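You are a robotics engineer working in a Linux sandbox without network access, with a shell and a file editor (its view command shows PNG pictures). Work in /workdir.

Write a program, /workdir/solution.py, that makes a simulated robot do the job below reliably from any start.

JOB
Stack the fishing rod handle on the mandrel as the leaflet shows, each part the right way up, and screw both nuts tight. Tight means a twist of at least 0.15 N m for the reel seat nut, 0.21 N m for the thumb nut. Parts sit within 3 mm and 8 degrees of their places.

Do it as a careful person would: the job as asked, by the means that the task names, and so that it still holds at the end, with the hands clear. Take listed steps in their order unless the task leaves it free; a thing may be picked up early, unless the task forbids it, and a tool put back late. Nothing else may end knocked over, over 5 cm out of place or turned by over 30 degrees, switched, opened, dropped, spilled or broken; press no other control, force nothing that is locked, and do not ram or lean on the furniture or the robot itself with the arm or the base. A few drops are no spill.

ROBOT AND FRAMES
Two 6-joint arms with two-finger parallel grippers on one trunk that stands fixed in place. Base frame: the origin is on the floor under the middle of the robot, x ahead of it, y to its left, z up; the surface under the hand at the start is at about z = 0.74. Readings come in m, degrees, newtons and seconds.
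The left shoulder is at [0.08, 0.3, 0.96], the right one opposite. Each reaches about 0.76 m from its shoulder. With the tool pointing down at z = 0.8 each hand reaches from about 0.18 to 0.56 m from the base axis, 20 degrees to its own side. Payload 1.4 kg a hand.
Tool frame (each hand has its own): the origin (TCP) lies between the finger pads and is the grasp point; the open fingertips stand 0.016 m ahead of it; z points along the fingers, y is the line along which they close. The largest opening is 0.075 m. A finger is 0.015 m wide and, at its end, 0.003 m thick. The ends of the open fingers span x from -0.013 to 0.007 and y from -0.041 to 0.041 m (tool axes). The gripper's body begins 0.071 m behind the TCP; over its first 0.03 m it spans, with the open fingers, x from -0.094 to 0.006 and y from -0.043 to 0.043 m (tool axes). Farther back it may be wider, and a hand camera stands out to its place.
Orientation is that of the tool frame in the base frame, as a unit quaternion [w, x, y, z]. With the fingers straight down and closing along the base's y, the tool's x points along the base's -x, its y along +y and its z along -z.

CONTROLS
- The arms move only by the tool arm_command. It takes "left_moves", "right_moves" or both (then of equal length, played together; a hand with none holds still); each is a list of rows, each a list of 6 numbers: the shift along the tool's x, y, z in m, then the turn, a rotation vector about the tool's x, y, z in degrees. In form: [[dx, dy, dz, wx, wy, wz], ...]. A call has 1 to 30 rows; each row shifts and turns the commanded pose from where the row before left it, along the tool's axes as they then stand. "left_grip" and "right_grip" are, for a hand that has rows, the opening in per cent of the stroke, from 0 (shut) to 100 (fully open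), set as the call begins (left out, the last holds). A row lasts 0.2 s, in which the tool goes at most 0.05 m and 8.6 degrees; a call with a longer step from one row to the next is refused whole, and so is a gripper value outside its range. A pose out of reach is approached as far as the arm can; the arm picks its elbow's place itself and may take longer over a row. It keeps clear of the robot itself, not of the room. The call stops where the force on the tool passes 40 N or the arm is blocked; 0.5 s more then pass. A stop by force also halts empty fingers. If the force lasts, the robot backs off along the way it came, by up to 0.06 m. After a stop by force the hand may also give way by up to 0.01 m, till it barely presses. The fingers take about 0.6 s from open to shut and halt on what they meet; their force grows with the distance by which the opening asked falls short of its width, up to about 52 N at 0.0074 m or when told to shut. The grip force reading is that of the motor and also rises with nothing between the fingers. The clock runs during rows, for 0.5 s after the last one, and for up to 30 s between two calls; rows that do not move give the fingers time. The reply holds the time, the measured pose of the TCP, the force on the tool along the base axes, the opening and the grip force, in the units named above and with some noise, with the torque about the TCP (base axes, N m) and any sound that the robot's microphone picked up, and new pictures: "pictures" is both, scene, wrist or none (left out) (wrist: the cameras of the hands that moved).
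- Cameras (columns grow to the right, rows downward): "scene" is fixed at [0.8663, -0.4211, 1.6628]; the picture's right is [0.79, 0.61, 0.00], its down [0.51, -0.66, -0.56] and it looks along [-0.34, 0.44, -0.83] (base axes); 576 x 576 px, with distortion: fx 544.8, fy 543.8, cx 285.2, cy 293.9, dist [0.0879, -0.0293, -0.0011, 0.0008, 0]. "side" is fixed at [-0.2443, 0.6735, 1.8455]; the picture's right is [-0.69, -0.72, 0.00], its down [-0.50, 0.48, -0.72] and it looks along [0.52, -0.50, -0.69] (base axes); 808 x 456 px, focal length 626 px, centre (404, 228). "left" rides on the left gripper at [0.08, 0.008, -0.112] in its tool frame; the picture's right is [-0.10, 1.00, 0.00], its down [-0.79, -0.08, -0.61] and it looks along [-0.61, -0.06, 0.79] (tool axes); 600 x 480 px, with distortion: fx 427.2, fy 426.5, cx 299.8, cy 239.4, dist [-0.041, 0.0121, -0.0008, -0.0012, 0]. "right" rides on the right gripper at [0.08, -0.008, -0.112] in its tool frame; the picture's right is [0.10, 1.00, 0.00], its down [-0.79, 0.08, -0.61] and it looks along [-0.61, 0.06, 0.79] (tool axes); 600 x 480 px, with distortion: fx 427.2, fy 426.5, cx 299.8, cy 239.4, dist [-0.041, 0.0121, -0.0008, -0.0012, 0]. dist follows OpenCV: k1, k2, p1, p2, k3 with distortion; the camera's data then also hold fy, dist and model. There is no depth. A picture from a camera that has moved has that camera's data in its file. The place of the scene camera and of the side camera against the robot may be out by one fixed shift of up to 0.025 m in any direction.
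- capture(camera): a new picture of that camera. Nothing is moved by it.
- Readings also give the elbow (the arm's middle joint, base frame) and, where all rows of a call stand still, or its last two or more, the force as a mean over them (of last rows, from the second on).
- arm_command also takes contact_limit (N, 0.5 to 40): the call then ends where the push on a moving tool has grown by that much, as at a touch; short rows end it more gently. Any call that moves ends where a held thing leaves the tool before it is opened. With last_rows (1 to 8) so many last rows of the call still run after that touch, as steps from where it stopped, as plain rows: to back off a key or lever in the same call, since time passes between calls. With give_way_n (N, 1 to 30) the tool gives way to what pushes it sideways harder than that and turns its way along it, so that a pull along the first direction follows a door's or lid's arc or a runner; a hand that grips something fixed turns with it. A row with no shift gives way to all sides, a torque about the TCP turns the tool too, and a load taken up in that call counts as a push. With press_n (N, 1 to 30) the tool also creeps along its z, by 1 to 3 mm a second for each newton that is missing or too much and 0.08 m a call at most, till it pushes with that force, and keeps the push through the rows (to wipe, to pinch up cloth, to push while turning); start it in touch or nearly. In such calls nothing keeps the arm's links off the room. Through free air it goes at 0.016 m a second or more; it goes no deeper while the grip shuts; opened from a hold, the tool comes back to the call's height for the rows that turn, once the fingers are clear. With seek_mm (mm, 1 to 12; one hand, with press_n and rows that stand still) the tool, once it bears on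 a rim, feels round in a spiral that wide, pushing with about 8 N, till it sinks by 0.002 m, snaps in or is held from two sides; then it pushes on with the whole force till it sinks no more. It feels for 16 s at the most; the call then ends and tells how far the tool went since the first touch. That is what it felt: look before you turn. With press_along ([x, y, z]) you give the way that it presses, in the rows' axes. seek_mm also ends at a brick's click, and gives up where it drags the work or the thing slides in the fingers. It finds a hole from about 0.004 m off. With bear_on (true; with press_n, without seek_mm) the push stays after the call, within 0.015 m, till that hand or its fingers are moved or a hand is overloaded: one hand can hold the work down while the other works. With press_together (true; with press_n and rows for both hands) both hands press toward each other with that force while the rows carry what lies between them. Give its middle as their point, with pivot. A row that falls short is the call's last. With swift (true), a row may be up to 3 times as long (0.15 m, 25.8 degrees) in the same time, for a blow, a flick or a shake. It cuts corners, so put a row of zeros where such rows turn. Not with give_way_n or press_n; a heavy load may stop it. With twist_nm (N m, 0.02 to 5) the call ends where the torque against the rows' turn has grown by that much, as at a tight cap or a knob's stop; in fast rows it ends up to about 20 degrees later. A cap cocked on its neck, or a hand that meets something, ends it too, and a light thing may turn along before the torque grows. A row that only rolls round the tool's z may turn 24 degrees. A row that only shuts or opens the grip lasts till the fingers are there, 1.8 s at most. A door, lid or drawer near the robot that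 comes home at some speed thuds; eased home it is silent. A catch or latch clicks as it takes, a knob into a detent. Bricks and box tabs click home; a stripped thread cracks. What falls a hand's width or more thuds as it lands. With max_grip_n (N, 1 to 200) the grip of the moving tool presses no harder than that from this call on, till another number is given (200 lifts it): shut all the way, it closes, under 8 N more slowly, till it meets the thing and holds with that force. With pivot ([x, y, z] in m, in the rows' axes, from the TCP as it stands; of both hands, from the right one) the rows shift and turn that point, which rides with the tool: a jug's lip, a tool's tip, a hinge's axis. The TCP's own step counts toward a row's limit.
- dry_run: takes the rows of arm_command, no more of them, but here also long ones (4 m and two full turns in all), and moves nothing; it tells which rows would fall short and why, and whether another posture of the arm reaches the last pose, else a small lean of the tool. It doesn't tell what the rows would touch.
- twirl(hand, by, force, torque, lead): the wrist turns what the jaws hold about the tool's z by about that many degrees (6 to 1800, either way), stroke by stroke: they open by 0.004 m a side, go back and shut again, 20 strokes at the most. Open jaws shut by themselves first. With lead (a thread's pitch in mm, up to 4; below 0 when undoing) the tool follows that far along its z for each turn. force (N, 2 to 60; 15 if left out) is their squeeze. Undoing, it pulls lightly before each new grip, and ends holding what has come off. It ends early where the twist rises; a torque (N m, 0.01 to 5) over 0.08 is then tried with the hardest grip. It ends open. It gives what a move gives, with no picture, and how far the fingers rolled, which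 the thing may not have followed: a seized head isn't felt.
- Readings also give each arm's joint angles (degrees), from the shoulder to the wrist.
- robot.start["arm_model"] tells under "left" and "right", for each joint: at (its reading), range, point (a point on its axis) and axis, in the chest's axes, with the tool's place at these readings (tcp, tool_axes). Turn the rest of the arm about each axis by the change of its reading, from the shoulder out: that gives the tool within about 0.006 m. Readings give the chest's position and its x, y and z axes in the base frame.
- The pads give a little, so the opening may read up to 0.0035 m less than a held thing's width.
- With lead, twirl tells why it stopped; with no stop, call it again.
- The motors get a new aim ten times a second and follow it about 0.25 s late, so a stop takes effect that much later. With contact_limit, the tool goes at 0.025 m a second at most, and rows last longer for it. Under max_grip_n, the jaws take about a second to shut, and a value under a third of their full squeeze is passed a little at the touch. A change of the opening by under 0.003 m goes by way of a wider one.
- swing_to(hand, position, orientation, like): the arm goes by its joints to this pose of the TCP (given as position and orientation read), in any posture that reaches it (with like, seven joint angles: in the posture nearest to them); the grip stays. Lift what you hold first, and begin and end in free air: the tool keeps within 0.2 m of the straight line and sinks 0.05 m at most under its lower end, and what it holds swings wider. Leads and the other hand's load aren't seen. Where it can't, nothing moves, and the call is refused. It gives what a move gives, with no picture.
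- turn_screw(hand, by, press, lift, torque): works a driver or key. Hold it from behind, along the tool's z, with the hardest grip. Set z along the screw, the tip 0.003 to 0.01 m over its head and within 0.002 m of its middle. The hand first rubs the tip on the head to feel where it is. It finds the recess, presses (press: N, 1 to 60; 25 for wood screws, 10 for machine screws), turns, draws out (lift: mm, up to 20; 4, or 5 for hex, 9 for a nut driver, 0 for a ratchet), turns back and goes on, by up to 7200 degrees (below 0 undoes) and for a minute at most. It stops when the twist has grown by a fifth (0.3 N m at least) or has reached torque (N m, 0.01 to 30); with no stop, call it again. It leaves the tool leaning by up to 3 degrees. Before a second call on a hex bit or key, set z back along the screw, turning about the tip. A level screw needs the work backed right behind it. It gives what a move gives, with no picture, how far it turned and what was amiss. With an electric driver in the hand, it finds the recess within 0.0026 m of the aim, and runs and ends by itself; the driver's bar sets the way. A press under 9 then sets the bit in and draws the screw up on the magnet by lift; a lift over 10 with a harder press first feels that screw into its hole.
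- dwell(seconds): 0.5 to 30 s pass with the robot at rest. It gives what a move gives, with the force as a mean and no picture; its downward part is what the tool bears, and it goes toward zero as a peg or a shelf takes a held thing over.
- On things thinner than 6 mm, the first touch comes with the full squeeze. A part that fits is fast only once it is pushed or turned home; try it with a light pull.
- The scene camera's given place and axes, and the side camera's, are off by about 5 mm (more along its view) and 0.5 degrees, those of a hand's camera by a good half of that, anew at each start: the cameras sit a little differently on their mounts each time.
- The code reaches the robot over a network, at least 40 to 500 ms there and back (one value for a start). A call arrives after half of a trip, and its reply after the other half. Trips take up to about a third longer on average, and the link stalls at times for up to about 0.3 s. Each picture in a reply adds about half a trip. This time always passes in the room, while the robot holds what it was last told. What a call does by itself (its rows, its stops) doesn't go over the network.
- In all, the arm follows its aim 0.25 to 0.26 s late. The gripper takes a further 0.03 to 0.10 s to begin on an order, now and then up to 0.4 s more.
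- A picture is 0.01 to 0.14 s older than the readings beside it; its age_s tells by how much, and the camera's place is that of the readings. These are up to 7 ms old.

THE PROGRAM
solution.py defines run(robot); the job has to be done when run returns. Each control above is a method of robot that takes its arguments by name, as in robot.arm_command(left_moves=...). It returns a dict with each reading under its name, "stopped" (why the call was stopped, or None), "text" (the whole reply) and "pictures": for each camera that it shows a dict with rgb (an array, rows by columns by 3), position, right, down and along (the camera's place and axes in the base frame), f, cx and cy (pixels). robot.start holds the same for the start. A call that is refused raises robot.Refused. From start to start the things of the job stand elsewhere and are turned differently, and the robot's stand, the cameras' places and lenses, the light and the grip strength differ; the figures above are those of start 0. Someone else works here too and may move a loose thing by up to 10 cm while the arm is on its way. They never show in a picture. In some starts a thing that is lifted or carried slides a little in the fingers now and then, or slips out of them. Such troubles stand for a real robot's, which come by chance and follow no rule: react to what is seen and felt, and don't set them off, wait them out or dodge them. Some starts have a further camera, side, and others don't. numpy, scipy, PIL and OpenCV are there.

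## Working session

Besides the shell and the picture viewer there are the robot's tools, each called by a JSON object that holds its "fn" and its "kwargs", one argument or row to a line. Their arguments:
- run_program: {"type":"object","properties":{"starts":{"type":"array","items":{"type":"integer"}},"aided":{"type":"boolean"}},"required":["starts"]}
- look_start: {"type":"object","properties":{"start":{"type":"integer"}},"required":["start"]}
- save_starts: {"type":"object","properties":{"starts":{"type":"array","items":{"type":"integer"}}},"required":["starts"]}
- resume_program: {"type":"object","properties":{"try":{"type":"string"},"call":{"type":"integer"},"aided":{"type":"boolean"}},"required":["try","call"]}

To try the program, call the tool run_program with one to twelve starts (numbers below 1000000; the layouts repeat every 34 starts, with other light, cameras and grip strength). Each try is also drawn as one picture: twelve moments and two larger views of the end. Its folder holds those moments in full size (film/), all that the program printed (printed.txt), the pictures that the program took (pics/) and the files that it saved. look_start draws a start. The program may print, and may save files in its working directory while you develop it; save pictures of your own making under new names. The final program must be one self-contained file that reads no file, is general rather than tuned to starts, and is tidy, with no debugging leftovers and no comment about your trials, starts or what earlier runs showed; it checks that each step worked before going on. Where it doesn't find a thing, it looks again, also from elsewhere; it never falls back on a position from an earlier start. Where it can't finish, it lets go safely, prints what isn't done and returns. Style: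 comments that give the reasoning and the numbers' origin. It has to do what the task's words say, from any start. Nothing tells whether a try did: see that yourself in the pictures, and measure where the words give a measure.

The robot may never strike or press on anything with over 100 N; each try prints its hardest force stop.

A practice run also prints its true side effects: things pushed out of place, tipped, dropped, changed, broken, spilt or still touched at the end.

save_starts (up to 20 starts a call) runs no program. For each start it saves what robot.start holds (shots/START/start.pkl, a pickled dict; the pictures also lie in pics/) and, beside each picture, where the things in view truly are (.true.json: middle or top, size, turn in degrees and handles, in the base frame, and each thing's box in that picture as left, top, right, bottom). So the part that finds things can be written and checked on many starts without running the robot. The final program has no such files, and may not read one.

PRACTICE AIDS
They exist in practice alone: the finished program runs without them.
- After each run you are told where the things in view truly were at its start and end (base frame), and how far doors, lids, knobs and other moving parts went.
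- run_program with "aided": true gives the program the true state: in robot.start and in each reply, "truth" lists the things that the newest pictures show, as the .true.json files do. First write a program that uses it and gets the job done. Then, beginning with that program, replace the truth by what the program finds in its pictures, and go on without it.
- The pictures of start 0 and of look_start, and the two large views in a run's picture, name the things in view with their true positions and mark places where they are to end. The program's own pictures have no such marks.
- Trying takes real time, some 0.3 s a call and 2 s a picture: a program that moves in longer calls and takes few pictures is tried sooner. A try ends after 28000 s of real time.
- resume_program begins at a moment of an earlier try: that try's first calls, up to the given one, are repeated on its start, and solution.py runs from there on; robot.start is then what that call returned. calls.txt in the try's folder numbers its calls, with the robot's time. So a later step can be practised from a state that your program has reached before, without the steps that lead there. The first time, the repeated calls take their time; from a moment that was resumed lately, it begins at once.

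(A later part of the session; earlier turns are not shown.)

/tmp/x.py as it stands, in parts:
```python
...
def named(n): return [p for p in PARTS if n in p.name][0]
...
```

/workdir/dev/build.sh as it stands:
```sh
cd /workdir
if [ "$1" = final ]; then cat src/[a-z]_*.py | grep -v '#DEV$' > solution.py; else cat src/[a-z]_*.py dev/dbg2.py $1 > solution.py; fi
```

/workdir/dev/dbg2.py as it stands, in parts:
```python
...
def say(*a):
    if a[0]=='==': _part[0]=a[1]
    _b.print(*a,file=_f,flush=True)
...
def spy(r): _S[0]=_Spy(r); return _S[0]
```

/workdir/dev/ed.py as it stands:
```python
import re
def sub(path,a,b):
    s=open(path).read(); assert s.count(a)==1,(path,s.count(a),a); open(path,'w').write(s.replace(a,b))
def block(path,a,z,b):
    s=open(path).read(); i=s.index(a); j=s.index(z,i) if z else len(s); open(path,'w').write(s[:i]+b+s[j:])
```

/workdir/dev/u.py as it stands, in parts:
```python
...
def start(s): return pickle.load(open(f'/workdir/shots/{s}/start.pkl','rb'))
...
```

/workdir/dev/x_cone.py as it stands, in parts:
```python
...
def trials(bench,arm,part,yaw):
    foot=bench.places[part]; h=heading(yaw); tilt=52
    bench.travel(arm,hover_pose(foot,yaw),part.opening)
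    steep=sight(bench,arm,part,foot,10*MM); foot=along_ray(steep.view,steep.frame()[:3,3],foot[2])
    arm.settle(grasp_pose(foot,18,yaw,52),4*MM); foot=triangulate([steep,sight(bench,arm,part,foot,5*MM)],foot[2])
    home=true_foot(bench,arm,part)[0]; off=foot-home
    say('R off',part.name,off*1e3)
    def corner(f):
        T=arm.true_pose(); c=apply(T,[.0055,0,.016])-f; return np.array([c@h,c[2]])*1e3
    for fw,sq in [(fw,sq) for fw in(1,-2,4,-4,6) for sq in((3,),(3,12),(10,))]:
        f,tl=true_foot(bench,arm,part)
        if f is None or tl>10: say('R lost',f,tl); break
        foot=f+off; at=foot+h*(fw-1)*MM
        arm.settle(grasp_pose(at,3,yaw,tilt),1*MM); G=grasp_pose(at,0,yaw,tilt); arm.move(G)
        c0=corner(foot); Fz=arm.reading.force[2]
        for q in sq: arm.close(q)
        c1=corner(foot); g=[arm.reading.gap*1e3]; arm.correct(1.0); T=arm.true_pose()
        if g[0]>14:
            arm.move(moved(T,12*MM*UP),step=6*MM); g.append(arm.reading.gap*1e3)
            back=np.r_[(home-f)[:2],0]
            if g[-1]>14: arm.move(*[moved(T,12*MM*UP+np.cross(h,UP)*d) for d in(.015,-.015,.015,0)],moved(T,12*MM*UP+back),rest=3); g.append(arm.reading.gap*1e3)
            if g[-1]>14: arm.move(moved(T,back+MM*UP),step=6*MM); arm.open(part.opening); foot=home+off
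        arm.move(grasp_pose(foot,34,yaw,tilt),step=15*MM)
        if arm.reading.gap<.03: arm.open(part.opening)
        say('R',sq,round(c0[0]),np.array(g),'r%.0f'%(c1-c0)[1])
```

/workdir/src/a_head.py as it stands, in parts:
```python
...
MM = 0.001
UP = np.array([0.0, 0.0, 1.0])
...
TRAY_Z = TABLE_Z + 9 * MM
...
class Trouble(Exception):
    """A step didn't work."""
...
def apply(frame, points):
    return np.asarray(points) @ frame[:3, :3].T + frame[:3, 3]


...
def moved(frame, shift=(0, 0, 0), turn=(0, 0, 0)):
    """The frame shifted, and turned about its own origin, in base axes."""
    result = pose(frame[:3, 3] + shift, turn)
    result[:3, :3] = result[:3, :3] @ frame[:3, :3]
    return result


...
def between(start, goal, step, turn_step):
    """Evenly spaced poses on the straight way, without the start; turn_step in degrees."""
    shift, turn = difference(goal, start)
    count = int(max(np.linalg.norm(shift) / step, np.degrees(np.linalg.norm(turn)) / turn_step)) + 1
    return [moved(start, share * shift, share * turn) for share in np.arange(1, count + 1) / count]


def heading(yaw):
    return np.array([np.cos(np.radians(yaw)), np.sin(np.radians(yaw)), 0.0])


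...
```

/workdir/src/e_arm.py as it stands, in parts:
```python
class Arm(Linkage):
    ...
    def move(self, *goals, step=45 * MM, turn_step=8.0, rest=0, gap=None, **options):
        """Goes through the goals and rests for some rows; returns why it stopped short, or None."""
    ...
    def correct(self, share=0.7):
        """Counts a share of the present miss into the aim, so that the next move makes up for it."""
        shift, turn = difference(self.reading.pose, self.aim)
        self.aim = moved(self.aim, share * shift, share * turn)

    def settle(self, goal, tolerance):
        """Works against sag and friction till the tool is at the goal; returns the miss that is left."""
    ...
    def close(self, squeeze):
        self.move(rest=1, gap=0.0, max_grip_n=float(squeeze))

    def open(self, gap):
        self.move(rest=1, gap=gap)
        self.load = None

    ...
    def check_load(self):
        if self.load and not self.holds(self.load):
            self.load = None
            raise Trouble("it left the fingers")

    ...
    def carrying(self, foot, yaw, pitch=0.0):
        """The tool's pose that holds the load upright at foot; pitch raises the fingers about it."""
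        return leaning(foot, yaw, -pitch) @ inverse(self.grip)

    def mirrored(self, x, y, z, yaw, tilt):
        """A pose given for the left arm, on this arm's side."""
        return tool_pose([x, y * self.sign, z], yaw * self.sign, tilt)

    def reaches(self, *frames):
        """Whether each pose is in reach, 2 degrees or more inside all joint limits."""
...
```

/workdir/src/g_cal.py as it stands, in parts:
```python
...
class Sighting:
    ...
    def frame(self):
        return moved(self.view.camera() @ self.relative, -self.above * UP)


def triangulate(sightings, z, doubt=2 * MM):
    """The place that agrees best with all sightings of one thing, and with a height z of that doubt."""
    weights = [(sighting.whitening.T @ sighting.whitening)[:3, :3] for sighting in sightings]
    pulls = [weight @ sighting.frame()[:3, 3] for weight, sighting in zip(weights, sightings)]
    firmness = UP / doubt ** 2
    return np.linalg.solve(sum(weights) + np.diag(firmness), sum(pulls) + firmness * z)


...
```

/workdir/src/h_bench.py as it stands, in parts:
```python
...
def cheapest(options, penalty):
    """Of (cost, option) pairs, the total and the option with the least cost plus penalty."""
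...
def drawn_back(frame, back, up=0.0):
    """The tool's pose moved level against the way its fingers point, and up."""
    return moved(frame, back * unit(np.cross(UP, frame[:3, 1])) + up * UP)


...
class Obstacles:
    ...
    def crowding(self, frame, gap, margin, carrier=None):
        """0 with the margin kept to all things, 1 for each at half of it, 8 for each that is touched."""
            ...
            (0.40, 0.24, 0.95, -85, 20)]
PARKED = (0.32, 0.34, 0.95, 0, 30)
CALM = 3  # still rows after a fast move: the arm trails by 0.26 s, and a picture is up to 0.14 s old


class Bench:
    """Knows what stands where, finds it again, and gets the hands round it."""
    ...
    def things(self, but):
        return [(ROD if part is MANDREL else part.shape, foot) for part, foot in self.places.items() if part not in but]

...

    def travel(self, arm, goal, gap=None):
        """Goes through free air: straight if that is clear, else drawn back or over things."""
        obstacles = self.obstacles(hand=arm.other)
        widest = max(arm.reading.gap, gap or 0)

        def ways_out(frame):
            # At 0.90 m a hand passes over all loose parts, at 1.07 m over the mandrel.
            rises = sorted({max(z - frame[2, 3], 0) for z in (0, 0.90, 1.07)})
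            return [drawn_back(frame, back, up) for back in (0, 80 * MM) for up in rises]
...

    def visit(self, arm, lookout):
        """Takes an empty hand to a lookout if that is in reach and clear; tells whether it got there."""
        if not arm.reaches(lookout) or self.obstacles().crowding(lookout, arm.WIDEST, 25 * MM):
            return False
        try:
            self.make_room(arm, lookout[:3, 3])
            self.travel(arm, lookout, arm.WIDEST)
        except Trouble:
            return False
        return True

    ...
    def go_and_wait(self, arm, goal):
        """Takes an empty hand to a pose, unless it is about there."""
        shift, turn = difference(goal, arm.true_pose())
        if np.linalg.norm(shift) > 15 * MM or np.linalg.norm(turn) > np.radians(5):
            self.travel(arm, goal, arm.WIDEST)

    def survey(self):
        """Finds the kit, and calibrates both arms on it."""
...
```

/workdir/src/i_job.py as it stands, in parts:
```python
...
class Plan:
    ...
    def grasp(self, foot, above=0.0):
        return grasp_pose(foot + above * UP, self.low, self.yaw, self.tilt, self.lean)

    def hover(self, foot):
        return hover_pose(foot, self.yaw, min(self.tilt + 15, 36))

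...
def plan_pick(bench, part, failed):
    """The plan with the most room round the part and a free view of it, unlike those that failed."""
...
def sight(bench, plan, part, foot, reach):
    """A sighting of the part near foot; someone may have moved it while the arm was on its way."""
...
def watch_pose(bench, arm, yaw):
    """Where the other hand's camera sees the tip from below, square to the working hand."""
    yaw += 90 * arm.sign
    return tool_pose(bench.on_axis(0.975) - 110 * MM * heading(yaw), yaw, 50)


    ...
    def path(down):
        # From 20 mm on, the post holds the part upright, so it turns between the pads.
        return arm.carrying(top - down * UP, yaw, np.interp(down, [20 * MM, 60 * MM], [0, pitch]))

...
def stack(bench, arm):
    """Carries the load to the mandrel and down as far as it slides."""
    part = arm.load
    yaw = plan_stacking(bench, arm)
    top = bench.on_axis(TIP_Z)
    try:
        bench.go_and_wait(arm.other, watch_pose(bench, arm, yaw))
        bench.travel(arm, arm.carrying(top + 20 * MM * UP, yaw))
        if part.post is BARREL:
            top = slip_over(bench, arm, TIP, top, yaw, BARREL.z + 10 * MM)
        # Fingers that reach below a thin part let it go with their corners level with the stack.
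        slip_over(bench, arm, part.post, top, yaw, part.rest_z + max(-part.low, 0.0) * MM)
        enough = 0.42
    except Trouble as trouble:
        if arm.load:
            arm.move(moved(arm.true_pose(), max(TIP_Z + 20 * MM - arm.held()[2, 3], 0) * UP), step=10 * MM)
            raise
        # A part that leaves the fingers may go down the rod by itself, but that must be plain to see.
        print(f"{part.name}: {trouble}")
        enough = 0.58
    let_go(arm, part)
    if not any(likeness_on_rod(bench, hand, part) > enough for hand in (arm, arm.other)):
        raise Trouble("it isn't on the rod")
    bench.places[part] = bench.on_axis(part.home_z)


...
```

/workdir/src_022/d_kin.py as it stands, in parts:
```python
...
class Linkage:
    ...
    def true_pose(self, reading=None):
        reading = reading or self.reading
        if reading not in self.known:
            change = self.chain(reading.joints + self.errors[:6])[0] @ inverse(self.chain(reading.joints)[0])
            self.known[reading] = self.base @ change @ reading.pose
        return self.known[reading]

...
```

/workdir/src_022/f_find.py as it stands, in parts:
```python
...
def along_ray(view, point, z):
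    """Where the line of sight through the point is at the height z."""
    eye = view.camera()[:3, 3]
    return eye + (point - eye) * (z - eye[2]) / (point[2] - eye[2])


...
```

```bash
cd /workdir && export OMP_NUM_THREADS=1; cat > /tmp/p8.py <<'EOF'
import sys; sys.path.insert(0,'dev')
from ed import *
block('src/h_bench.py','    def travel','    def visit','''    def route(self, arm, goal, gap):
        """Stops on a way through free air: straight if that is clear, else drawn back or over things."""
        obstacles = self.obstacles(hand=arm.other)

        def ways_out(frame):
            # At 0.90 m a hand passes over all loose parts, at 1.07 m over the mandrel.
            rises = sorted({max(z - frame[2, 3], 0) for z in (0, 0.90, 1.07)})
            return [drawn_back(frame, back, up) for back in (0, 80 * MM) for up in rises]

        exits, entries = ways_out(arm.true_pose()), ways_out(goal)
        # A wrist that is turned far one way has to pass a middle pose to get far the other way.
        stops, last = exits + entries + [arm.mirrored(*UNWOUND)], len(exits)

        @lru_cache(maxsize=None)
        def leg(start, end):
            return between(stops[start], stops[end], 15 * MM, 6)

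        @lru_cache(maxsize=None)
        def leg_penalty(start, end):
            frames = leg(start, end)
            return (100 * sum(not arm.reaches(frame) for frame in frames[:-1 if end == last else None][::-5])
                    + sum(obstacles.crowding(frame, gap, 30 * MM, arm) for frame in frames))

        routes = [list(dict.fromkeys([0, first, middle, second, last]))
                  for first, second in product(range(last), range(last, len(stops) - 1)) for middle in (first, -1)]
        cost, best = cheapest([(0.2 * sum(map(len, map(leg, route, route[1:]))), route) for route in routes],
                              lambda route: sum(map(leg_penalty, route, route[1:])))
        say("travel", arm.side, best, round(cost, 1), np.array(list(map(leg_penalty, best, best[1:]))))  #DEV
        return [stops[stop] for stop in best[1:]]

    def travel(self, arm, goal, gap=None):
        stopped = arm.move(*self.route(arm, goal, max(arm.reading.gap, gap or 0)), step=35 * MM, rest=CALM, gap=gap)
        for hand in self.arms:
            hand.check_load()
        if stopped:
            raise Trouble(stopped)
        arm.correct()

''')
sub('src/h_bench.py','''PARKED = (0.32, 0.34, 0.95, 0, 30)
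''','''PARKED = (0.32, 0.34, 0.95, 0, 30)
UNWOUND = (0.36, 0.22, 0.92, -15, 25)
''')
sub('src/i_job.py','''        bench.go_and_wait(arm.other, watch_pose(bench, arm, yaw))
        bench.travel(arm, arm.carrying(top + 20 * MM * UP, yaw))
''','''        # The hand that is nearer to the mandrel may be in the other's way, so it goes first.
        for hand in sorted(bench.arms, key=lambda hand: np.linalg.norm((hand.true_pose()[:3, 3] - top)[:2])):
            if hand is arm:
                bench.travel(arm, arm.carrying(top + 20 * MM * UP, yaw))
            else:
                bench.go_and_wait(hand, watch_pose(bench, arm, yaw))
''')
EOF
python3 /tmp/p8.py; grep -h "^travel" runs/022*/out.txt | awk '{print $9}' | sort -n | awk '{a[NR]=$1} END{print a[int(NR/2)],a[int(NR*.9)],a[int(NR*.99)],a[NR]}'
cat > dev/x_cone2.py <<'EOF'

def run(robot):
    robot,bench=quick(robot); part=named('check'); rng=np.random.RandomState(int(robot.start['left_position'][0]*1e4+robot.start['right_position'][2]*1e4)+SEED)
    plan=plan_pick(bench,part,[]); arm=plan.arm; yaw0=plan.yaw; foot=bench.places[part]
    bench.travel(arm,plan.hover(foot),part.opening); home=None
    for n in range(N):
        tag,tilt,past,low,sq,rises,wig=VAR[n%len(VAR)]
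        f,tl=true_foot(bench,arm,part)
        if f is None or tl>10: say('R lost',f,tl); break
        if home is None: home=f.copy()
        yaw=plan.yaw=yaw0+rng.uniform(-16,16); plan.tilt=tilt; plan.low=low; h=heading(yaw); foot=np.r_[f[:2],TRAY_Z]
        try:
            arm.move(plan.hover(foot),rest=CALM,gap=part.opening); arm.correct()
            first=sight(bench,plan,part,foot,10*MM); foot=along_ray(first.view,first.frame()[:3,3],foot[2])
            arm.settle(plan.grasp(foot,18*MM),4*MM); foot=triangulate([first,sight(bench,plan,part,foot,5*MM)],foot[2])
        except Trouble: bench.places[part]=foot; home=None; continue
        py=true_now(part.name)[0][1]; at=foot+h*(past-1)*MM
        arm.settle(plan.grasp(at,4*MM),1.5*MM); arm.settle(plan.grasp(at),1.5*MM)
        def corner():
            c=apply(arm.true_pose(),[.0055,0,.016])-foot; return np.array([c@h,c[2]])*1e3
        c0=corner(); Y=arm.true_pose()[:3,1]; ty=np.degrees(np.arctan2(-Y[0],Y[1]))
        arm.close(sq); c1=corner(); g=[arm.reading.gap*1e3]; arm.correct(1.0); T=arm.true_pose(); back=np.r_[(home-f)[:2],0]
        if g[0]>12:
            arm.move(*[moved(T,r*MM*UP) for r in rises],step=15*MM); g.append(arm.reading.gap*1e3)
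            if g[-1]>12: arm.move(*[moved(T,30*MM*UP+np.cross(h,UP)*d+abs(d)*UP) for d in(.02,0,-.02,0)],moved(T,12*MM*UP+back),rest=2); g.append(arm.reading.gap*1e3)
            if g[-1]>12: arm.move(moved(T,back+MM*UP),step=6*MM); arm.open(part.opening)
        arm.correct(1.0); arm.move(moved(T,40*MM*UP),step=15*MM)
        if arm.reading.gap<.03: arm.open(part.opening)
        say('R',tag,round((ty-py)%30),*c0.round(1),round((c1-c0)[1],1),*np.round(g,1))
FAST=(4,8,14,22,45); SLOW=(.5,1,1.5,2,3,4,5,7,10,14,22,45)
SEED=0; N=24; VAR=[('A',52,1,0,3,FAST,0),('B',52,1,0,3,SLOW,0),('C',52,1,-1,6,SLOW,0),('D',42,0,0,3,SLOW,0)]
EOF
cat dev/cal_.py dev/x_cone2.py > /tmp/x.py; cat /tmp/x.py - > /tmp/y.py <<'EOF'
def quick(robot):
    robot=spy(robot); b=Bench(robot); b.survey(); return robot,b
def true_foot(b,a,p): return f.P[p][:3,3].copy(),0
def true_now(n): return [(0,0,0)]
N=4
EOF
sh dev/build.sh /tmp/y.py; python3 dev/fake.py 5 2>&1 | tail -4 | cut -c1-150; grep "^R" /tmp/fake5/out.txt; sh dev/build.sh /tmp/x.py
```

```text
3.8 7.4 15.9 82.9
5 t 67 cpu 2 calls 51 ['butt cap', 'dark burl ring', 'cork ring', 'green burl ring', 'cork ring', 'red burl ring', 'trim ring', 'reel seat', 'wooden i
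R A 16 1.0 -0.0 0.0 19.0 19.0 19.0
R B 8 1.0 0.0 0.0 19.0 19.0 19.0
R C 16 1.0 -1.0 0.0 19.0 19.0 19.0
R D 10 0.0 0.0 0.0 19.0 19.0 19.0
```

{"fn": "run_program", "kwargs": {
  "starts": [18,23,25],
  "aided": true
}}

```text
start 18: the program ran to its end; ended at 369 s after 340 calls; force stops 0; side effects: none; picture: runs/031_start18/film.png
truly, at the start (base frame, m): butt cap middle [0.54, 0.221, 0.758], turned -82.0 degrees; dark burl ring middle [0.611, 0.362, 0.755], turned -82.0 degrees; cork ring middle [0.531, 0.285, 0.762], turned -82.0 degrees; green burl ring middle [0.629, 0.233, 0.755], turned -82.0 degrees; cork ring middle [0.522, 0.349, 0.762], turned -82.0 degrees; red burl ring middle [0.62, 0.298, 0.755], turned -82.0 degrees; trim ring middle [0.396, -0.188, 0.753], turned -110.0 degrees; reel seat middle [0.458, -0.28, 0.793], turned -110.0 degrees; wooden insert middle [0.352, 0.113, 0.759], turned -89.0 degrees; sliding hood middle [0.373, -0.249, 0.755], turned -110.0 degrees; cushion ring middle [0.471, -0.146, 0.759], turned -110.0 degrees; tapered foregrip middle [0.576, 0.291, 0.764], turned -82.0 degrees; winding check middle [0.438, -0.203, 0.753], turned -110.0 degrees; clamp washer middle [0.418, -0.127, 0.758], turned -110.0 degrees; reel seat nut middle [0.483, -0.22, 0.754], turned -110.0 degrees; thumb nut middle [0.41, 0.054, 0.747], turned -113.0 degrees
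truly, at the end (base frame, m): butt cap middle [0.54, 0.221, 0.758], turned -82.0 degrees; dark burl ring middle [0.611, 0.362, 0.755], turned -82.0 degrees; cork ring middle [0.531, 0.285, 0.762], turned -82.0 degrees; green burl ring middle [0.629, 0.233, 0.755], turned -82.0 degrees; cork ring middle [0.522, 0.349, 0.762], turned -82.0 degrees; red burl ring middle [0.62, 0.298, 0.755], turned -82.0 degrees; trim ring middle [0.388, -0.193, 0.753], turned -116.0 degrees; reel seat middle [0.461, -0.28, 0.793], turned -110.0 degrees; wooden insert middle [0.352, 0.113, 0.759], turned -89.0 degrees; sliding hood middle [0.377, -0.255, 0.755], turned -110.0 degrees; cushion ring middle [0.474, -0.146, 0.759], turned -110.0 degrees; tapered foregrip middle [0.576, 0.291, 0.764], turned -82.0 degrees; winding check middle [0.469, -0.206, 0.753], turned -98.0 degrees; clamp washer middle [0.421, -0.127, 0.758], turned -110.0 degrees; reel seat nut middle [0.486, -0.22, 0.754], turned -110.0 degrees; thumb nut middle [0.41, 0.054, 0.747], turned -113.0 degrees

start 23: the program ran to its end; ended at 368 s after 327 calls; force stops 0; side effects: none; picture: runs/031_start23/film.png
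truly, at the start (base frame, m): butt cap middle [0.45, 0.272, 0.758], turned -91.0 degrees; dark burl ring middle [0.542, 0.401, 0.755], turned -91.0 degrees; cork ring middle [0.451, 0.337, 0.762], turned -91.0 degrees; green burl ring middle [0.54, 0.271, 0.755], turned -91.0 degrees; cork ring middle [0.452, 0.402, 0.762], turned -91.0 degrees; red burl ring middle [0.541, 0.336, 0.755], turned -91.0 degrees; trim ring middle [0.458, -0.207, 0.753], turned -110.0 degrees; reel seat middle [0.521, -0.298, 0.793], turned -110.0 degrees; wooden insert middle [0.366, 0.095, 0.759], turned -57.0 degrees; sliding hood middle [0.436, -0.268, 0.755], turned -110.0 degrees; cushion ring middle [0.534, -0.165, 0.759], turned -110.0 degrees; tapered foregrip middle [0.496, 0.337, 0.764], turned -91.0 degrees; winding check middle [0.501, -0.222, 0.753], turned -110.0 degrees; clamp washer middle [0.48, -0.146, 0.758], turned -110.0 degrees; reel seat nut middle [0.546, -0.238, 0.754], turned -110.0 degrees; thumb nut middle [0.398, -0.01, 0.747], turned -91.0 degrees
truly, at the end (base frame, m): butt cap middle [0.45, 0.272, 0.758], turned -91.0 degrees; dark burl ring middle [0.542, 0.401, 0.755], turned -91.0 degrees; cork ring middle [0.451, 0.337, 0.762], turned -91.0 degrees; green burl ring middle [0.54, 0.271, 0.755], turned -91.0 degrees; cork ring middle [0.452, 0.402, 0.762], turned -91.0 degrees; red burl ring middle [0.541, 0.336, 0.755], turned -91.0 degrees; trim ring middle [0.437, -0.212, 0.753], turned -120.0 degrees; reel seat middle [0.522, -0.3, 0.793], turned -110.0 degrees; wooden insert middle [0.366, 0.095, 0.759], turned -57.0 degrees; sliding hood middle [0.438, -0.269, 0.755], turned -110.0 degrees; cushion ring middle [0.535, -0.166, 0.759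], turned -110.0 degrees; tapered foregrip middle [0.496, 0.337, 0.764], turned -91.0 degrees; winding check middle [0.501, -0.22, 0.753], turned -15.0 degrees; clamp washer middle [0.482, -0.147, 0.758], turned -110.0 degrees; reel seat nut middle [0.547, -0.239, 0.754], turned -110.0 degrees; thumb nut middle [0.398, -0.01, 0.747], turned -91.0 degrees

start 25: the program ran to its end; ended at 390 s after 335 calls; force stops 0; side effects: none; picture: runs/031_start25/film.png
truly, at the start (base frame, m): butt cap middle [0.39, 0.262, 0.758], turned -99.0 degrees; dark burl ring middle [0.499, 0.377, 0.755], turned -99.0 degrees; cork ring middle [0.4, 0.326, 0.762], turned -99.0 degrees; green burl ring middle [0.479, 0.248, 0.755], turned -99.0 degrees; cork ring middle [0.41, 0.39, 0.762], turned -99.0 degrees; red burl ring middle [0.489, 0.312, 0.755], turned -99.0 degrees; trim ring middle [0.396, -0.19, 0.753], turned -94.0 degrees; reel seat middle [0.482, -0.261, 0.793], turned -94.0 degrees; wooden insert middle [0.375, 0.055, 0.759], turned -106.0 degrees; sliding hood middle [0.392, -0.255, 0.755], turned -94.0 degrees; cushion ring middle [0.457, -0.129, 0.759], turned -94.0 degrees; tapered foregrip middle [0.445, 0.319, 0.764], turned -99.0 degrees; winding check middle [0.441, -0.193, 0.753], turned -94.0 degrees; clamp washer middle [0.4, -0.125, 0.758], turned -94.0 degrees; reel seat nut middle [0.489, -0.196, 0.754], turned -94.0 degrees; thumb nut middle [0.429, -0.036, 0.747], turned -105.0 degrees
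truly, at the end (base frame, m): butt cap middle [0.39, 0.262, 0.758], turned -99.0 degrees; dark burl ring middle [0.499, 0.377, 0.755], turned -99.0 degrees; cork ring middle [0.4, 0.326, 0.762], turned -99.0 degrees; green burl ring middle [0.479, 0.248, 0.755], turned -99.0 degrees; cork ring middle [0.41, 0.39, 0.762], turned -99.0 degrees; red burl ring middle [0.489, 0.312, 0.755], turned -99.0 degrees; trim ring middle [0.399, -0.184, 0.753], turned -93.0 degrees; reel seat middle [0.486, -0.258, 0.793], turned -95.0 degrees; wooden insert middle [0.375, 0.055, 0.759], turned -106.0 degrees; sliding hood middle [0.396, -0.251, 0.755], turned -95.0 degrees; cushion ring middle [0.461, -0.155, 0.751], turned 129.0 degrees; tapered foregrip middle [0.445, 0.319, 0.764], turned -99.0 degrees; winding check middle [0.456, -0.193, 0.753], turned -13.0 degrees; clamp washer middle [0.407, -0.121, 0.758], turned -94.0 degrees; reel seat nut middle [0.483, -0.176, 0.754], turned -61.0 degrees; thumb nut middle [0.429, -0.036, 0.747], turned -105.0 degrees
```

```bash
cd /workdir; for s in 18 23 25; do grep "^R" runs/031_start$s/out.txt | cut -c3- | sort -s -k1,1 > /tmp/c$s; done; paste -d'|' /tmp/c18 /tmp/c23 /tmp/c25
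```

```text
A 27 1.6 0.2 0.9 17.5 17.5 17.5|A 24 0.2 1.0 -0.2 17.8 17.8 17.8|A 1 -0.0 0.6 0.8 0.0
A 12 5.3 4.3 -1.6 15.1 0.0|A 6 0.6 0.8 0.4 17.8 17.8 17.8|A 1 0.8 0.6 -0.2 0.0
A 18 1.4 0.3 1.3 16.8 16.3 16.3|A 4 1.9 1.0 1.8 14.7 0.0|A 30 2.1 0.2 0.1 17.4 17.4 17.4
A 24 0.6 -0.0 0.2 17.8 17.8 17.8|A 1 1.4 1.1 3.2 0.0|A 2 1.3 0.6 0.2 17.7 17.7 17.7
A 0 1.5 0.7 2.5 14.4 0.0|A 26 2.6 1.1 0.6 16.5 0.0|A 8 2.2 0.5 0.0 17.9 17.9 17.9
A 27 1.1 0.2 2.1 16.6 16.6 16.6|A 9 1.0 0.4 0.1 17.9 0.0|A 12 1.6 0.7 -0.3 17.9 17.9 17.9
B 25 1.6 0.3 2.1 15.4 0.0|B 13 2.4 1.7 -0.3 0.0|B 16 1.8 0.7 0.3 17.7 17.7 17.7
B 1 0.1 -0.2 0.5 17.3 16.6 16.6|B 12 0.7 1.2 3.6 16.2 14.2 14.2|B 24 2.1 1.8 0.2 25.5 0.0
B 13 1.1 0.4 3.0 14.3 0.0|B 28 0.6 0.4 0.5 17.8 17.8 17.8|B 29 0.1 0.6 0.9 17.4 16.9 16.9
B 4 1.8 0.6 0.8 17.5 17.4 17.4|B 9 0.2 0.6 -0.0 17.9 17.9 17.9|B 30 0.9 0.8 1.0 16.9 16.9 16.9
B 17 1.8 0.7 1.7 15.0 0.0|B 3 1.5 0.7 0.4 17.4 0.0|B 17 1.7 0.7 0.6 17.2 17.2 17.2
B 27 1.0 0.6 0.6 17.8 14.3 14.3|B 13 0.7 1.2 0.9 17.0 16.6 16.6|B 13 1.1 0.9 -0.4 17.9 17.9 17.7
C 28 3.3 0.4 3.5 9.3|C 27 3.6 0.8 1.9 14.4 0.0|C 4 1.9 0.2 1.0 16.6 16.4 16.4
C 9 1.4 -0.2 2.8 15.9 14.3 14.3|C 22 3.5 0.6 0.7 15.5 0.0|C 12 4.2 1.8 4.9 2.6
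C 6 2.8 -0.0 1.5 15.3 0.0|C 16 3.4 0.5 1.8 14.7 0.0|C 15 2.9 0.2 2.4 15.6 15.1 15.1
C 8 3.0 0.6 0.2 16.9 0.0|C 13 3.2 0.4 -0.1 0.0|C 12 2.6 0.3 0.3 17.7 17.7 17.4
C 8 2.1 0.6 0.2 17.8 16.6 16.6|C 24 2.9 0.2 1.8 15.7 0.0|C 15 2.2 -0.1 0.3 17.9 17.7 17.7
C 10 1.8 0.4 1.2 16.6 16.2 16.2|C 26 2.8 0.6 0.4 16.6 0.6|C 25 2.1 0.6 0.3 17.4 17.2 16.9
D 29 1.4 0.4 1.6 11.4|D 19 1.5 1.1 0.1 17.0 16.2 16.2|D 14 -0.5 0.9 0.6 16.6 0.0
D 27 0.3 0.2 0.2 17.8 17.8 17.8|D 25 -0.0 0.4 0.1 0.0|D 28 8.1 4.9 -2.8 16.9 0.5
D 6 7.7 4.5 0.0 0.1|D 11 -0.1 0.1 0.1 17.9 17.9 17.9|D 12 0.4 0.9 -0.9 17.7 17.7 17.7
D 11 0.3 0.9 0.2 17.5 17.5 17.5|D 11 0.1 0.8 0.2 16.8 16.8 16.8|D 18 0.6 0.1 0.6 0.0
D 8 -0.8 -0.0 0.2 0.0|D 18 2.9 1.7 -1.6 17.3 16.8 16.8|D 4 -0.1 0.5 0.1 17.4 17.4 17.4
D 23 -0.5 0.1 0.5 14.9 0.8|D 6 -0.1 0.6 1.3 16.6 16.3 16.3|D 23 -1.2 0.2 0.3 6.8
```

```bash
cd /workdir && python3 - <<'EOF'
import sys; sys.path.insert(0,'dev')
from ed import *
sub('dev/x_cone2.py','''        arm.close(sq); c1=''','''        for q in sq:
            if q>10: arm.move(rest=1,gap=q*MM,max_grip_n=200.)
            else: arm.close(q)
        c1=''')
block('dev/x_cone2.py','SEED=0',None,'''SEED=1; N=28; VAR=[('E',52,1,0.5,(18.2,3),FAST,0),('F',52,1,0.5,(17.0,),FAST,0),('G',52,1,0.5,(1.5,),FAST,0),('H',57,1,0.5,(19.5,1,3),FAST,0)]
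''')
sub('dev/x_cone2.py',"round((ty-py)%30),","")
EOF
cat dev/cal_.py dev/x_cone2.py > /tmp/x.py; sh dev/build.sh /tmp/x.py
```

```text
(no output)
```

{"fn": "run_program", "kwargs": {
  "starts": [18,23,25],
  "aided": true
}}

```text
start 18: the program ran to its end; ended at 387 s after 379 calls; force stops 0; side effects: none; picture: runs/032_start18/film.png
truly, at the start (base frame, m): butt cap middle [0.54, 0.221, 0.758], turned -82.0 degrees; dark burl ring middle [0.611, 0.362, 0.755], turned -82.0 degrees; cork ring middle [0.531, 0.285, 0.762], turned -82.0 degrees; green burl ring middle [0.629, 0.233, 0.755], turned -82.0 degrees; cork ring middle [0.522, 0.349, 0.762], turned -82.0 degrees; red burl ring middle [0.62, 0.298, 0.755], turned -82.0 degrees; trim ring middle [0.396, -0.188, 0.753], turned -110.0 degrees; reel seat middle [0.458, -0.28, 0.793], turned -110.0 degrees; wooden insert middle [0.352, 0.113, 0.759], turned -89.0 degrees; sliding hood middle [0.373, -0.249, 0.755], turned -110.0 degrees; cushion ring middle [0.471, -0.146, 0.759], turned -110.0 degrees; tapered foregrip middle [0.576, 0.291, 0.764], turned -82.0 degrees; winding check middle [0.438, -0.203, 0.753], turned -110.0 degrees; clamp washer middle [0.418, -0.127, 0.758], turned -110.0 degrees; reel seat nut middle [0.483, -0.22, 0.754], turned -110.0 degrees; thumb nut middle [0.41, 0.054, 0.747], turned -113.0 degrees
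truly, at the end (base frame, m): butt cap middle [0.54, 0.221, 0.758], turned -82.0 degrees; dark burl ring middle [0.611, 0.362, 0.755], turned -82.0 degrees; cork ring middle [0.531, 0.285, 0.762], turned -82.0 degrees; green burl ring middle [0.629, 0.233, 0.755], turned -82.0 degrees; cork ring middle [0.522, 0.349, 0.762], turned -82.0 degrees; red burl ring middle [0.62, 0.298, 0.755], turned -82.0 degrees; trim ring middle [0.39, -0.195, 0.753], turned -117.0 degrees; reel seat middle [0.458, -0.28, 0.793], turned -110.0 degrees; wooden insert middle [0.352, 0.113, 0.759], turned -89.0 degrees; sliding hood middle [0.374, -0.249, 0.755], turned -110.0 degrees; cushion ring middle [0.472, -0.147, 0.759], turned -110.0 degrees; tapered foregrip middle [0.576, 0.291, 0.764], turned -82.0 degrees; winding check middle [0.433, -0.203, 0.753], turned -131.0 degrees; clamp washer middle [0.419, -0.127, 0.758], turned -110.0 degrees; reel seat nut middle [0.484, -0.221, 0.754], turned -110.0 degrees; thumb nut middle [0.41, 0.054, 0.747], turned -113.0 degrees

start 23: the program ran to its end; ended at 388 s after 367 calls; force stops 0; side effects: none; picture: runs/032_start23/film.png
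truly, at the start (base frame, m): butt cap middle [0.45, 0.272, 0.758], turned -91.0 degrees; dark burl ring middle [0.542, 0.401, 0.755], turned -91.0 degrees; cork ring middle [0.451, 0.337, 0.762], turned -91.0 degrees; green burl ring middle [0.54, 0.271, 0.755], turned -91.0 degrees; cork ring middle [0.452, 0.402, 0.762], turned -91.0 degrees; red burl ring middle [0.541, 0.336, 0.755], turned -91.0 degrees; trim ring middle [0.458, -0.207, 0.753], turned -110.0 degrees; reel seat middle [0.521, -0.298, 0.793], turned -110.0 degrees; wooden insert middle [0.366, 0.095, 0.759], turned -57.0 degrees; sliding hood middle [0.436, -0.268, 0.755], turned -110.0 degrees; cushion ring middle [0.534, -0.165, 0.759], turned -110.0 degrees; tapered foregrip middle [0.496, 0.337, 0.764], turned -91.0 degrees; winding check middle [0.501, -0.222, 0.753], turned -110.0 degrees; clamp washer middle [0.48, -0.146, 0.758], turned -110.0 degrees; reel seat nut middle [0.546, -0.238, 0.754], turned -110.0 degrees; thumb nut middle [0.398, -0.01, 0.747], turned -91.0 degrees
truly, at the end (base frame, m): butt cap middle [0.45, 0.272, 0.758], turned -91.0 degrees; dark burl ring middle [0.542, 0.401, 0.755], turned -91.0 degrees; cork ring middle [0.451, 0.337, 0.762], turned -91.0 degrees; green burl ring middle [0.54, 0.271, 0.755], turned -91.0 degrees; cork ring middle [0.452, 0.402, 0.762], turned -91.0 degrees; red burl ring middle [0.541, 0.336, 0.755], turned -91.0 degrees; trim ring middle [0.44, -0.209, 0.753], turned -115.0 degrees; reel seat middle [0.522, -0.299, 0.793], turned -110.0 degrees; wooden insert middle [0.366, 0.095, 0.759], turned -57.0 degrees; sliding hood middle [0.437, -0.268, 0.755], turned -110.0 degrees; cushion ring middle [0.535, -0.165, 0.759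], turned -110.0 degrees; tapered foregrip middle [0.496, 0.337, 0.764], turned -91.0 degrees; winding check middle [0.495, -0.222, 0.753], turned -102.0 degrees; clamp washer middle [0.481, -0.146, 0.758], turned -110.0 degrees; reel seat nut middle [0.547, -0.239, 0.754], turned -110.0 degrees; thumb nut middle [0.398, -0.01, 0.747], turned -91.0 degrees

start 25: the program ran to its end; ended at 215 s after 196 calls; force stops 0; side effects: none; picture: runs/032_start25/film.png
truly, at the start (base frame, m): butt cap middle [0.39, 0.262, 0.758], turned -99.0 degrees; dark burl ring middle [0.499, 0.377, 0.755], turned -99.0 degrees; cork ring middle [0.4, 0.326, 0.762], turned -99.0 degrees; green burl ring middle [0.479, 0.248, 0.755], turned -99.0 degrees; cork ring middle [0.41, 0.39, 0.762], turned -99.0 degrees; red burl ring middle [0.489, 0.312, 0.755], turned -99.0 degrees; trim ring middle [0.396, -0.19, 0.753], turned -94.0 degrees; reel seat middle [0.482, -0.261, 0.793], turned -94.0 degrees; wooden insert middle [0.375, 0.055, 0.759], turned -106.0 degrees; sliding hood middle [0.392, -0.255, 0.755], turned -94.0 degrees; cushion ring middle [0.457, -0.129, 0.759], turned -94.0 degrees; tapered foregrip middle [0.445, 0.319, 0.764], turned -99.0 degrees; winding check middle [0.441, -0.193, 0.753], turned -94.0 degrees; clamp washer middle [0.4, -0.125, 0.758], turned -94.0 degrees; reel seat nut middle [0.489, -0.196, 0.754], turned -94.0 degrees; thumb nut middle [0.429, -0.036, 0.747], turned -105.0 degrees
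truly, at the end (base frame, m): butt cap middle [0.39, 0.262, 0.758], turned -99.0 degrees; dark burl ring middle [0.499, 0.377, 0.755], turned -99.0 degrees; cork ring middle [0.4, 0.326, 0.762], turned -99.0 degrees; green burl ring middle [0.479, 0.248, 0.755], turned -99.0 degrees; cork ring middle [0.41, 0.39, 0.762], turned -99.0 degrees; red burl ring middle [0.489, 0.312, 0.755], turned -99.0 degrees; trim ring middle [0.396, -0.19, 0.753], turned -94.0 degrees; reel seat middle [0.482, -0.261, 0.793], turned -94.0 degrees; wooden insert middle [0.375, 0.055, 0.759], turned -106.0 degrees; sliding hood middle [0.392, -0.255, 0.755], turned -94.0 degrees; cushion ring middle [0.457, -0.129, 0.759], turned -94.0 degrees; tapered foregrip middle [0.445, 0.319, 0.764], turned -99.0 degrees; winding check middle [0.482, -0.191, 0.759], turned 8.0 degrees; clamp washer middle [0.401, -0.125, 0.758], turned -94.0 degrees; reel seat nut middle [0.499, -0.196, 0.754], turned -93.0 degrees; thumb nut middle [0.429, -0.036, 0.747], turned -105.0 degrees
```

```bash
cd /workdir; for s in 18 23 25; do grep "^R" runs/032_start$s/out.txt | cut -c3- | sort -s -k1,1 | awk '{print $1,$2,$3,$4,$5,$NF}' > /tmp/c$s; done; paste -d'|' /tmp/c18 /tmp/c23 /tmp/c25
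```

```text
E 1.8 0.4 4.6 15.1 14.5|E -0.4 -0.1 -0.1 0.0 0.0|E 0.4 0.7 0.5 17.4 17.4
E 1.8 0.7 0.2 18.3 0.0|E 0.6 1.4 0.3 17.8 17.8|E 1.5 1.4 2.8 15.1 0.0
E 1.6 0.2 2.6 16.3 15.9|E 0.7 1.3 0.5 17.4 17.8|E 0.8 0.6 0.5 17.4 16.9
E 1.8 1.4 3.0 1.1 1.1|E 2.0 0.7 4.3 7.4 7.4|E 0.7 1.1 -0.2 0.0 0.0
E 1.2 1.3 -1.0 18.4 0.0|E 1.2 1.1 -0.2 18.4 6.1|F 2.0 1.1 0.9 17.7 17.4
E 1.4 1.2 8.0 0.0 0.0|E 1.2 1.1 2.0 14.9 0.0|F 0.9 0.7 1.4 19.8 17.4
E 1.3 0.0 5.4 14.5 14.4|E 1.5 1.2 2.7 14.6 0.0|F 1.8 1.1 0.1 17.7 17.7
F 1.3 0.8 0.4 17.5 17.5|F 1.8 1.1 0.3 17.4 17.4|F 1.5 0.7 0.7 17.9 16.4
F 1.5 1.3 -0.3 17.4 16.9|F 0.8 0.7 1.1 17.3 16.8|G 1.4 0.2 0.2 17.9 17.9
F 0.1 0.7 1.0 17.4 17.4|F 0.1 1.4 1.4 16.8 16.6|G 0.8 0.6 -0.1 17.7 17.4
F 0.9 1.5 1.0 17.3 17.3|F 1.9 1.0 0.4 17.4 17.0|G 1.1 0.9 -0.2 17.7 17.7
F 1.5 0.9 0.7 17.4 16.9|F 1.7 1.3 0.1 17.6 17.0|H 0.6 0.8 0.2 17.4 17.4
F 1.1 1.4 0.5 17.4 17.4|F 1.0 1.4 0.3 17.8 17.3|H 1.2 0.5 0.7 17.2 17.2
F 1.7 0.9 0.6 14.5 16.6|F 1.4 1.5 0.2 17.4 17.4|H 0.4 0.7 -0.1 0.0 0.0
G 2.4 0.5 1.6 15.8 0.0|G 0.9 0.8 0.4 17.9 0.0|lost [ 0.5 -0.2 0.8] 52
G 0.7 1.9 0.9 16.5 7.9|G -0.1 0.8 0.4 17.4 17.4|
G 1.9 1.2 1.0 16.8 5.1|G 1.2 0.9 1.4 17.1 0.0|
G 1.4 1.9 -0.9 17.7 4.3|G 1.9 0.8 1.4 16.2 0.5|
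G 2.2 0.4 1.5 16.3 0.1|G 0.9 0.6 0.8 17.0 17.6|
G 1.5 0.9 1.2 16.6 0.0|G 0.3 0.6 1.0 17.3 16.6|
G 1.6 1.1 1.2 16.6 16.2|G 1.9 0.7 2.5 16.3 16.2|
H 1.4 0.4 4.1 13.7 0.9|H 1.2 1.0 5.6 0.0 0.0|
H 2.0 2.1 0.1 16.5 16.2|H 2.0 1.0 6.1 0.0 0.0|
H 0.4 1.1 5.9 14.1 0.0|H -0.2 1.4 3.4 13.9 0.0|
H 1.1 0.9 0.1 0.0 0.0|H 1.0 0.5 2.5 15.7 0.0|
H 0.7 1.1 2.8 14.7 0.0|H 0.4 1.3 3.4 15.7 15.4|
H 0.7 1.0 2.9 15.1 0.0|H 2.3 1.4 2.9 14.6 0.0|
H 1.5 0.9 2.6 15.6 0.0|H 0.7 1.3 5.1 0.0 0.0|
```

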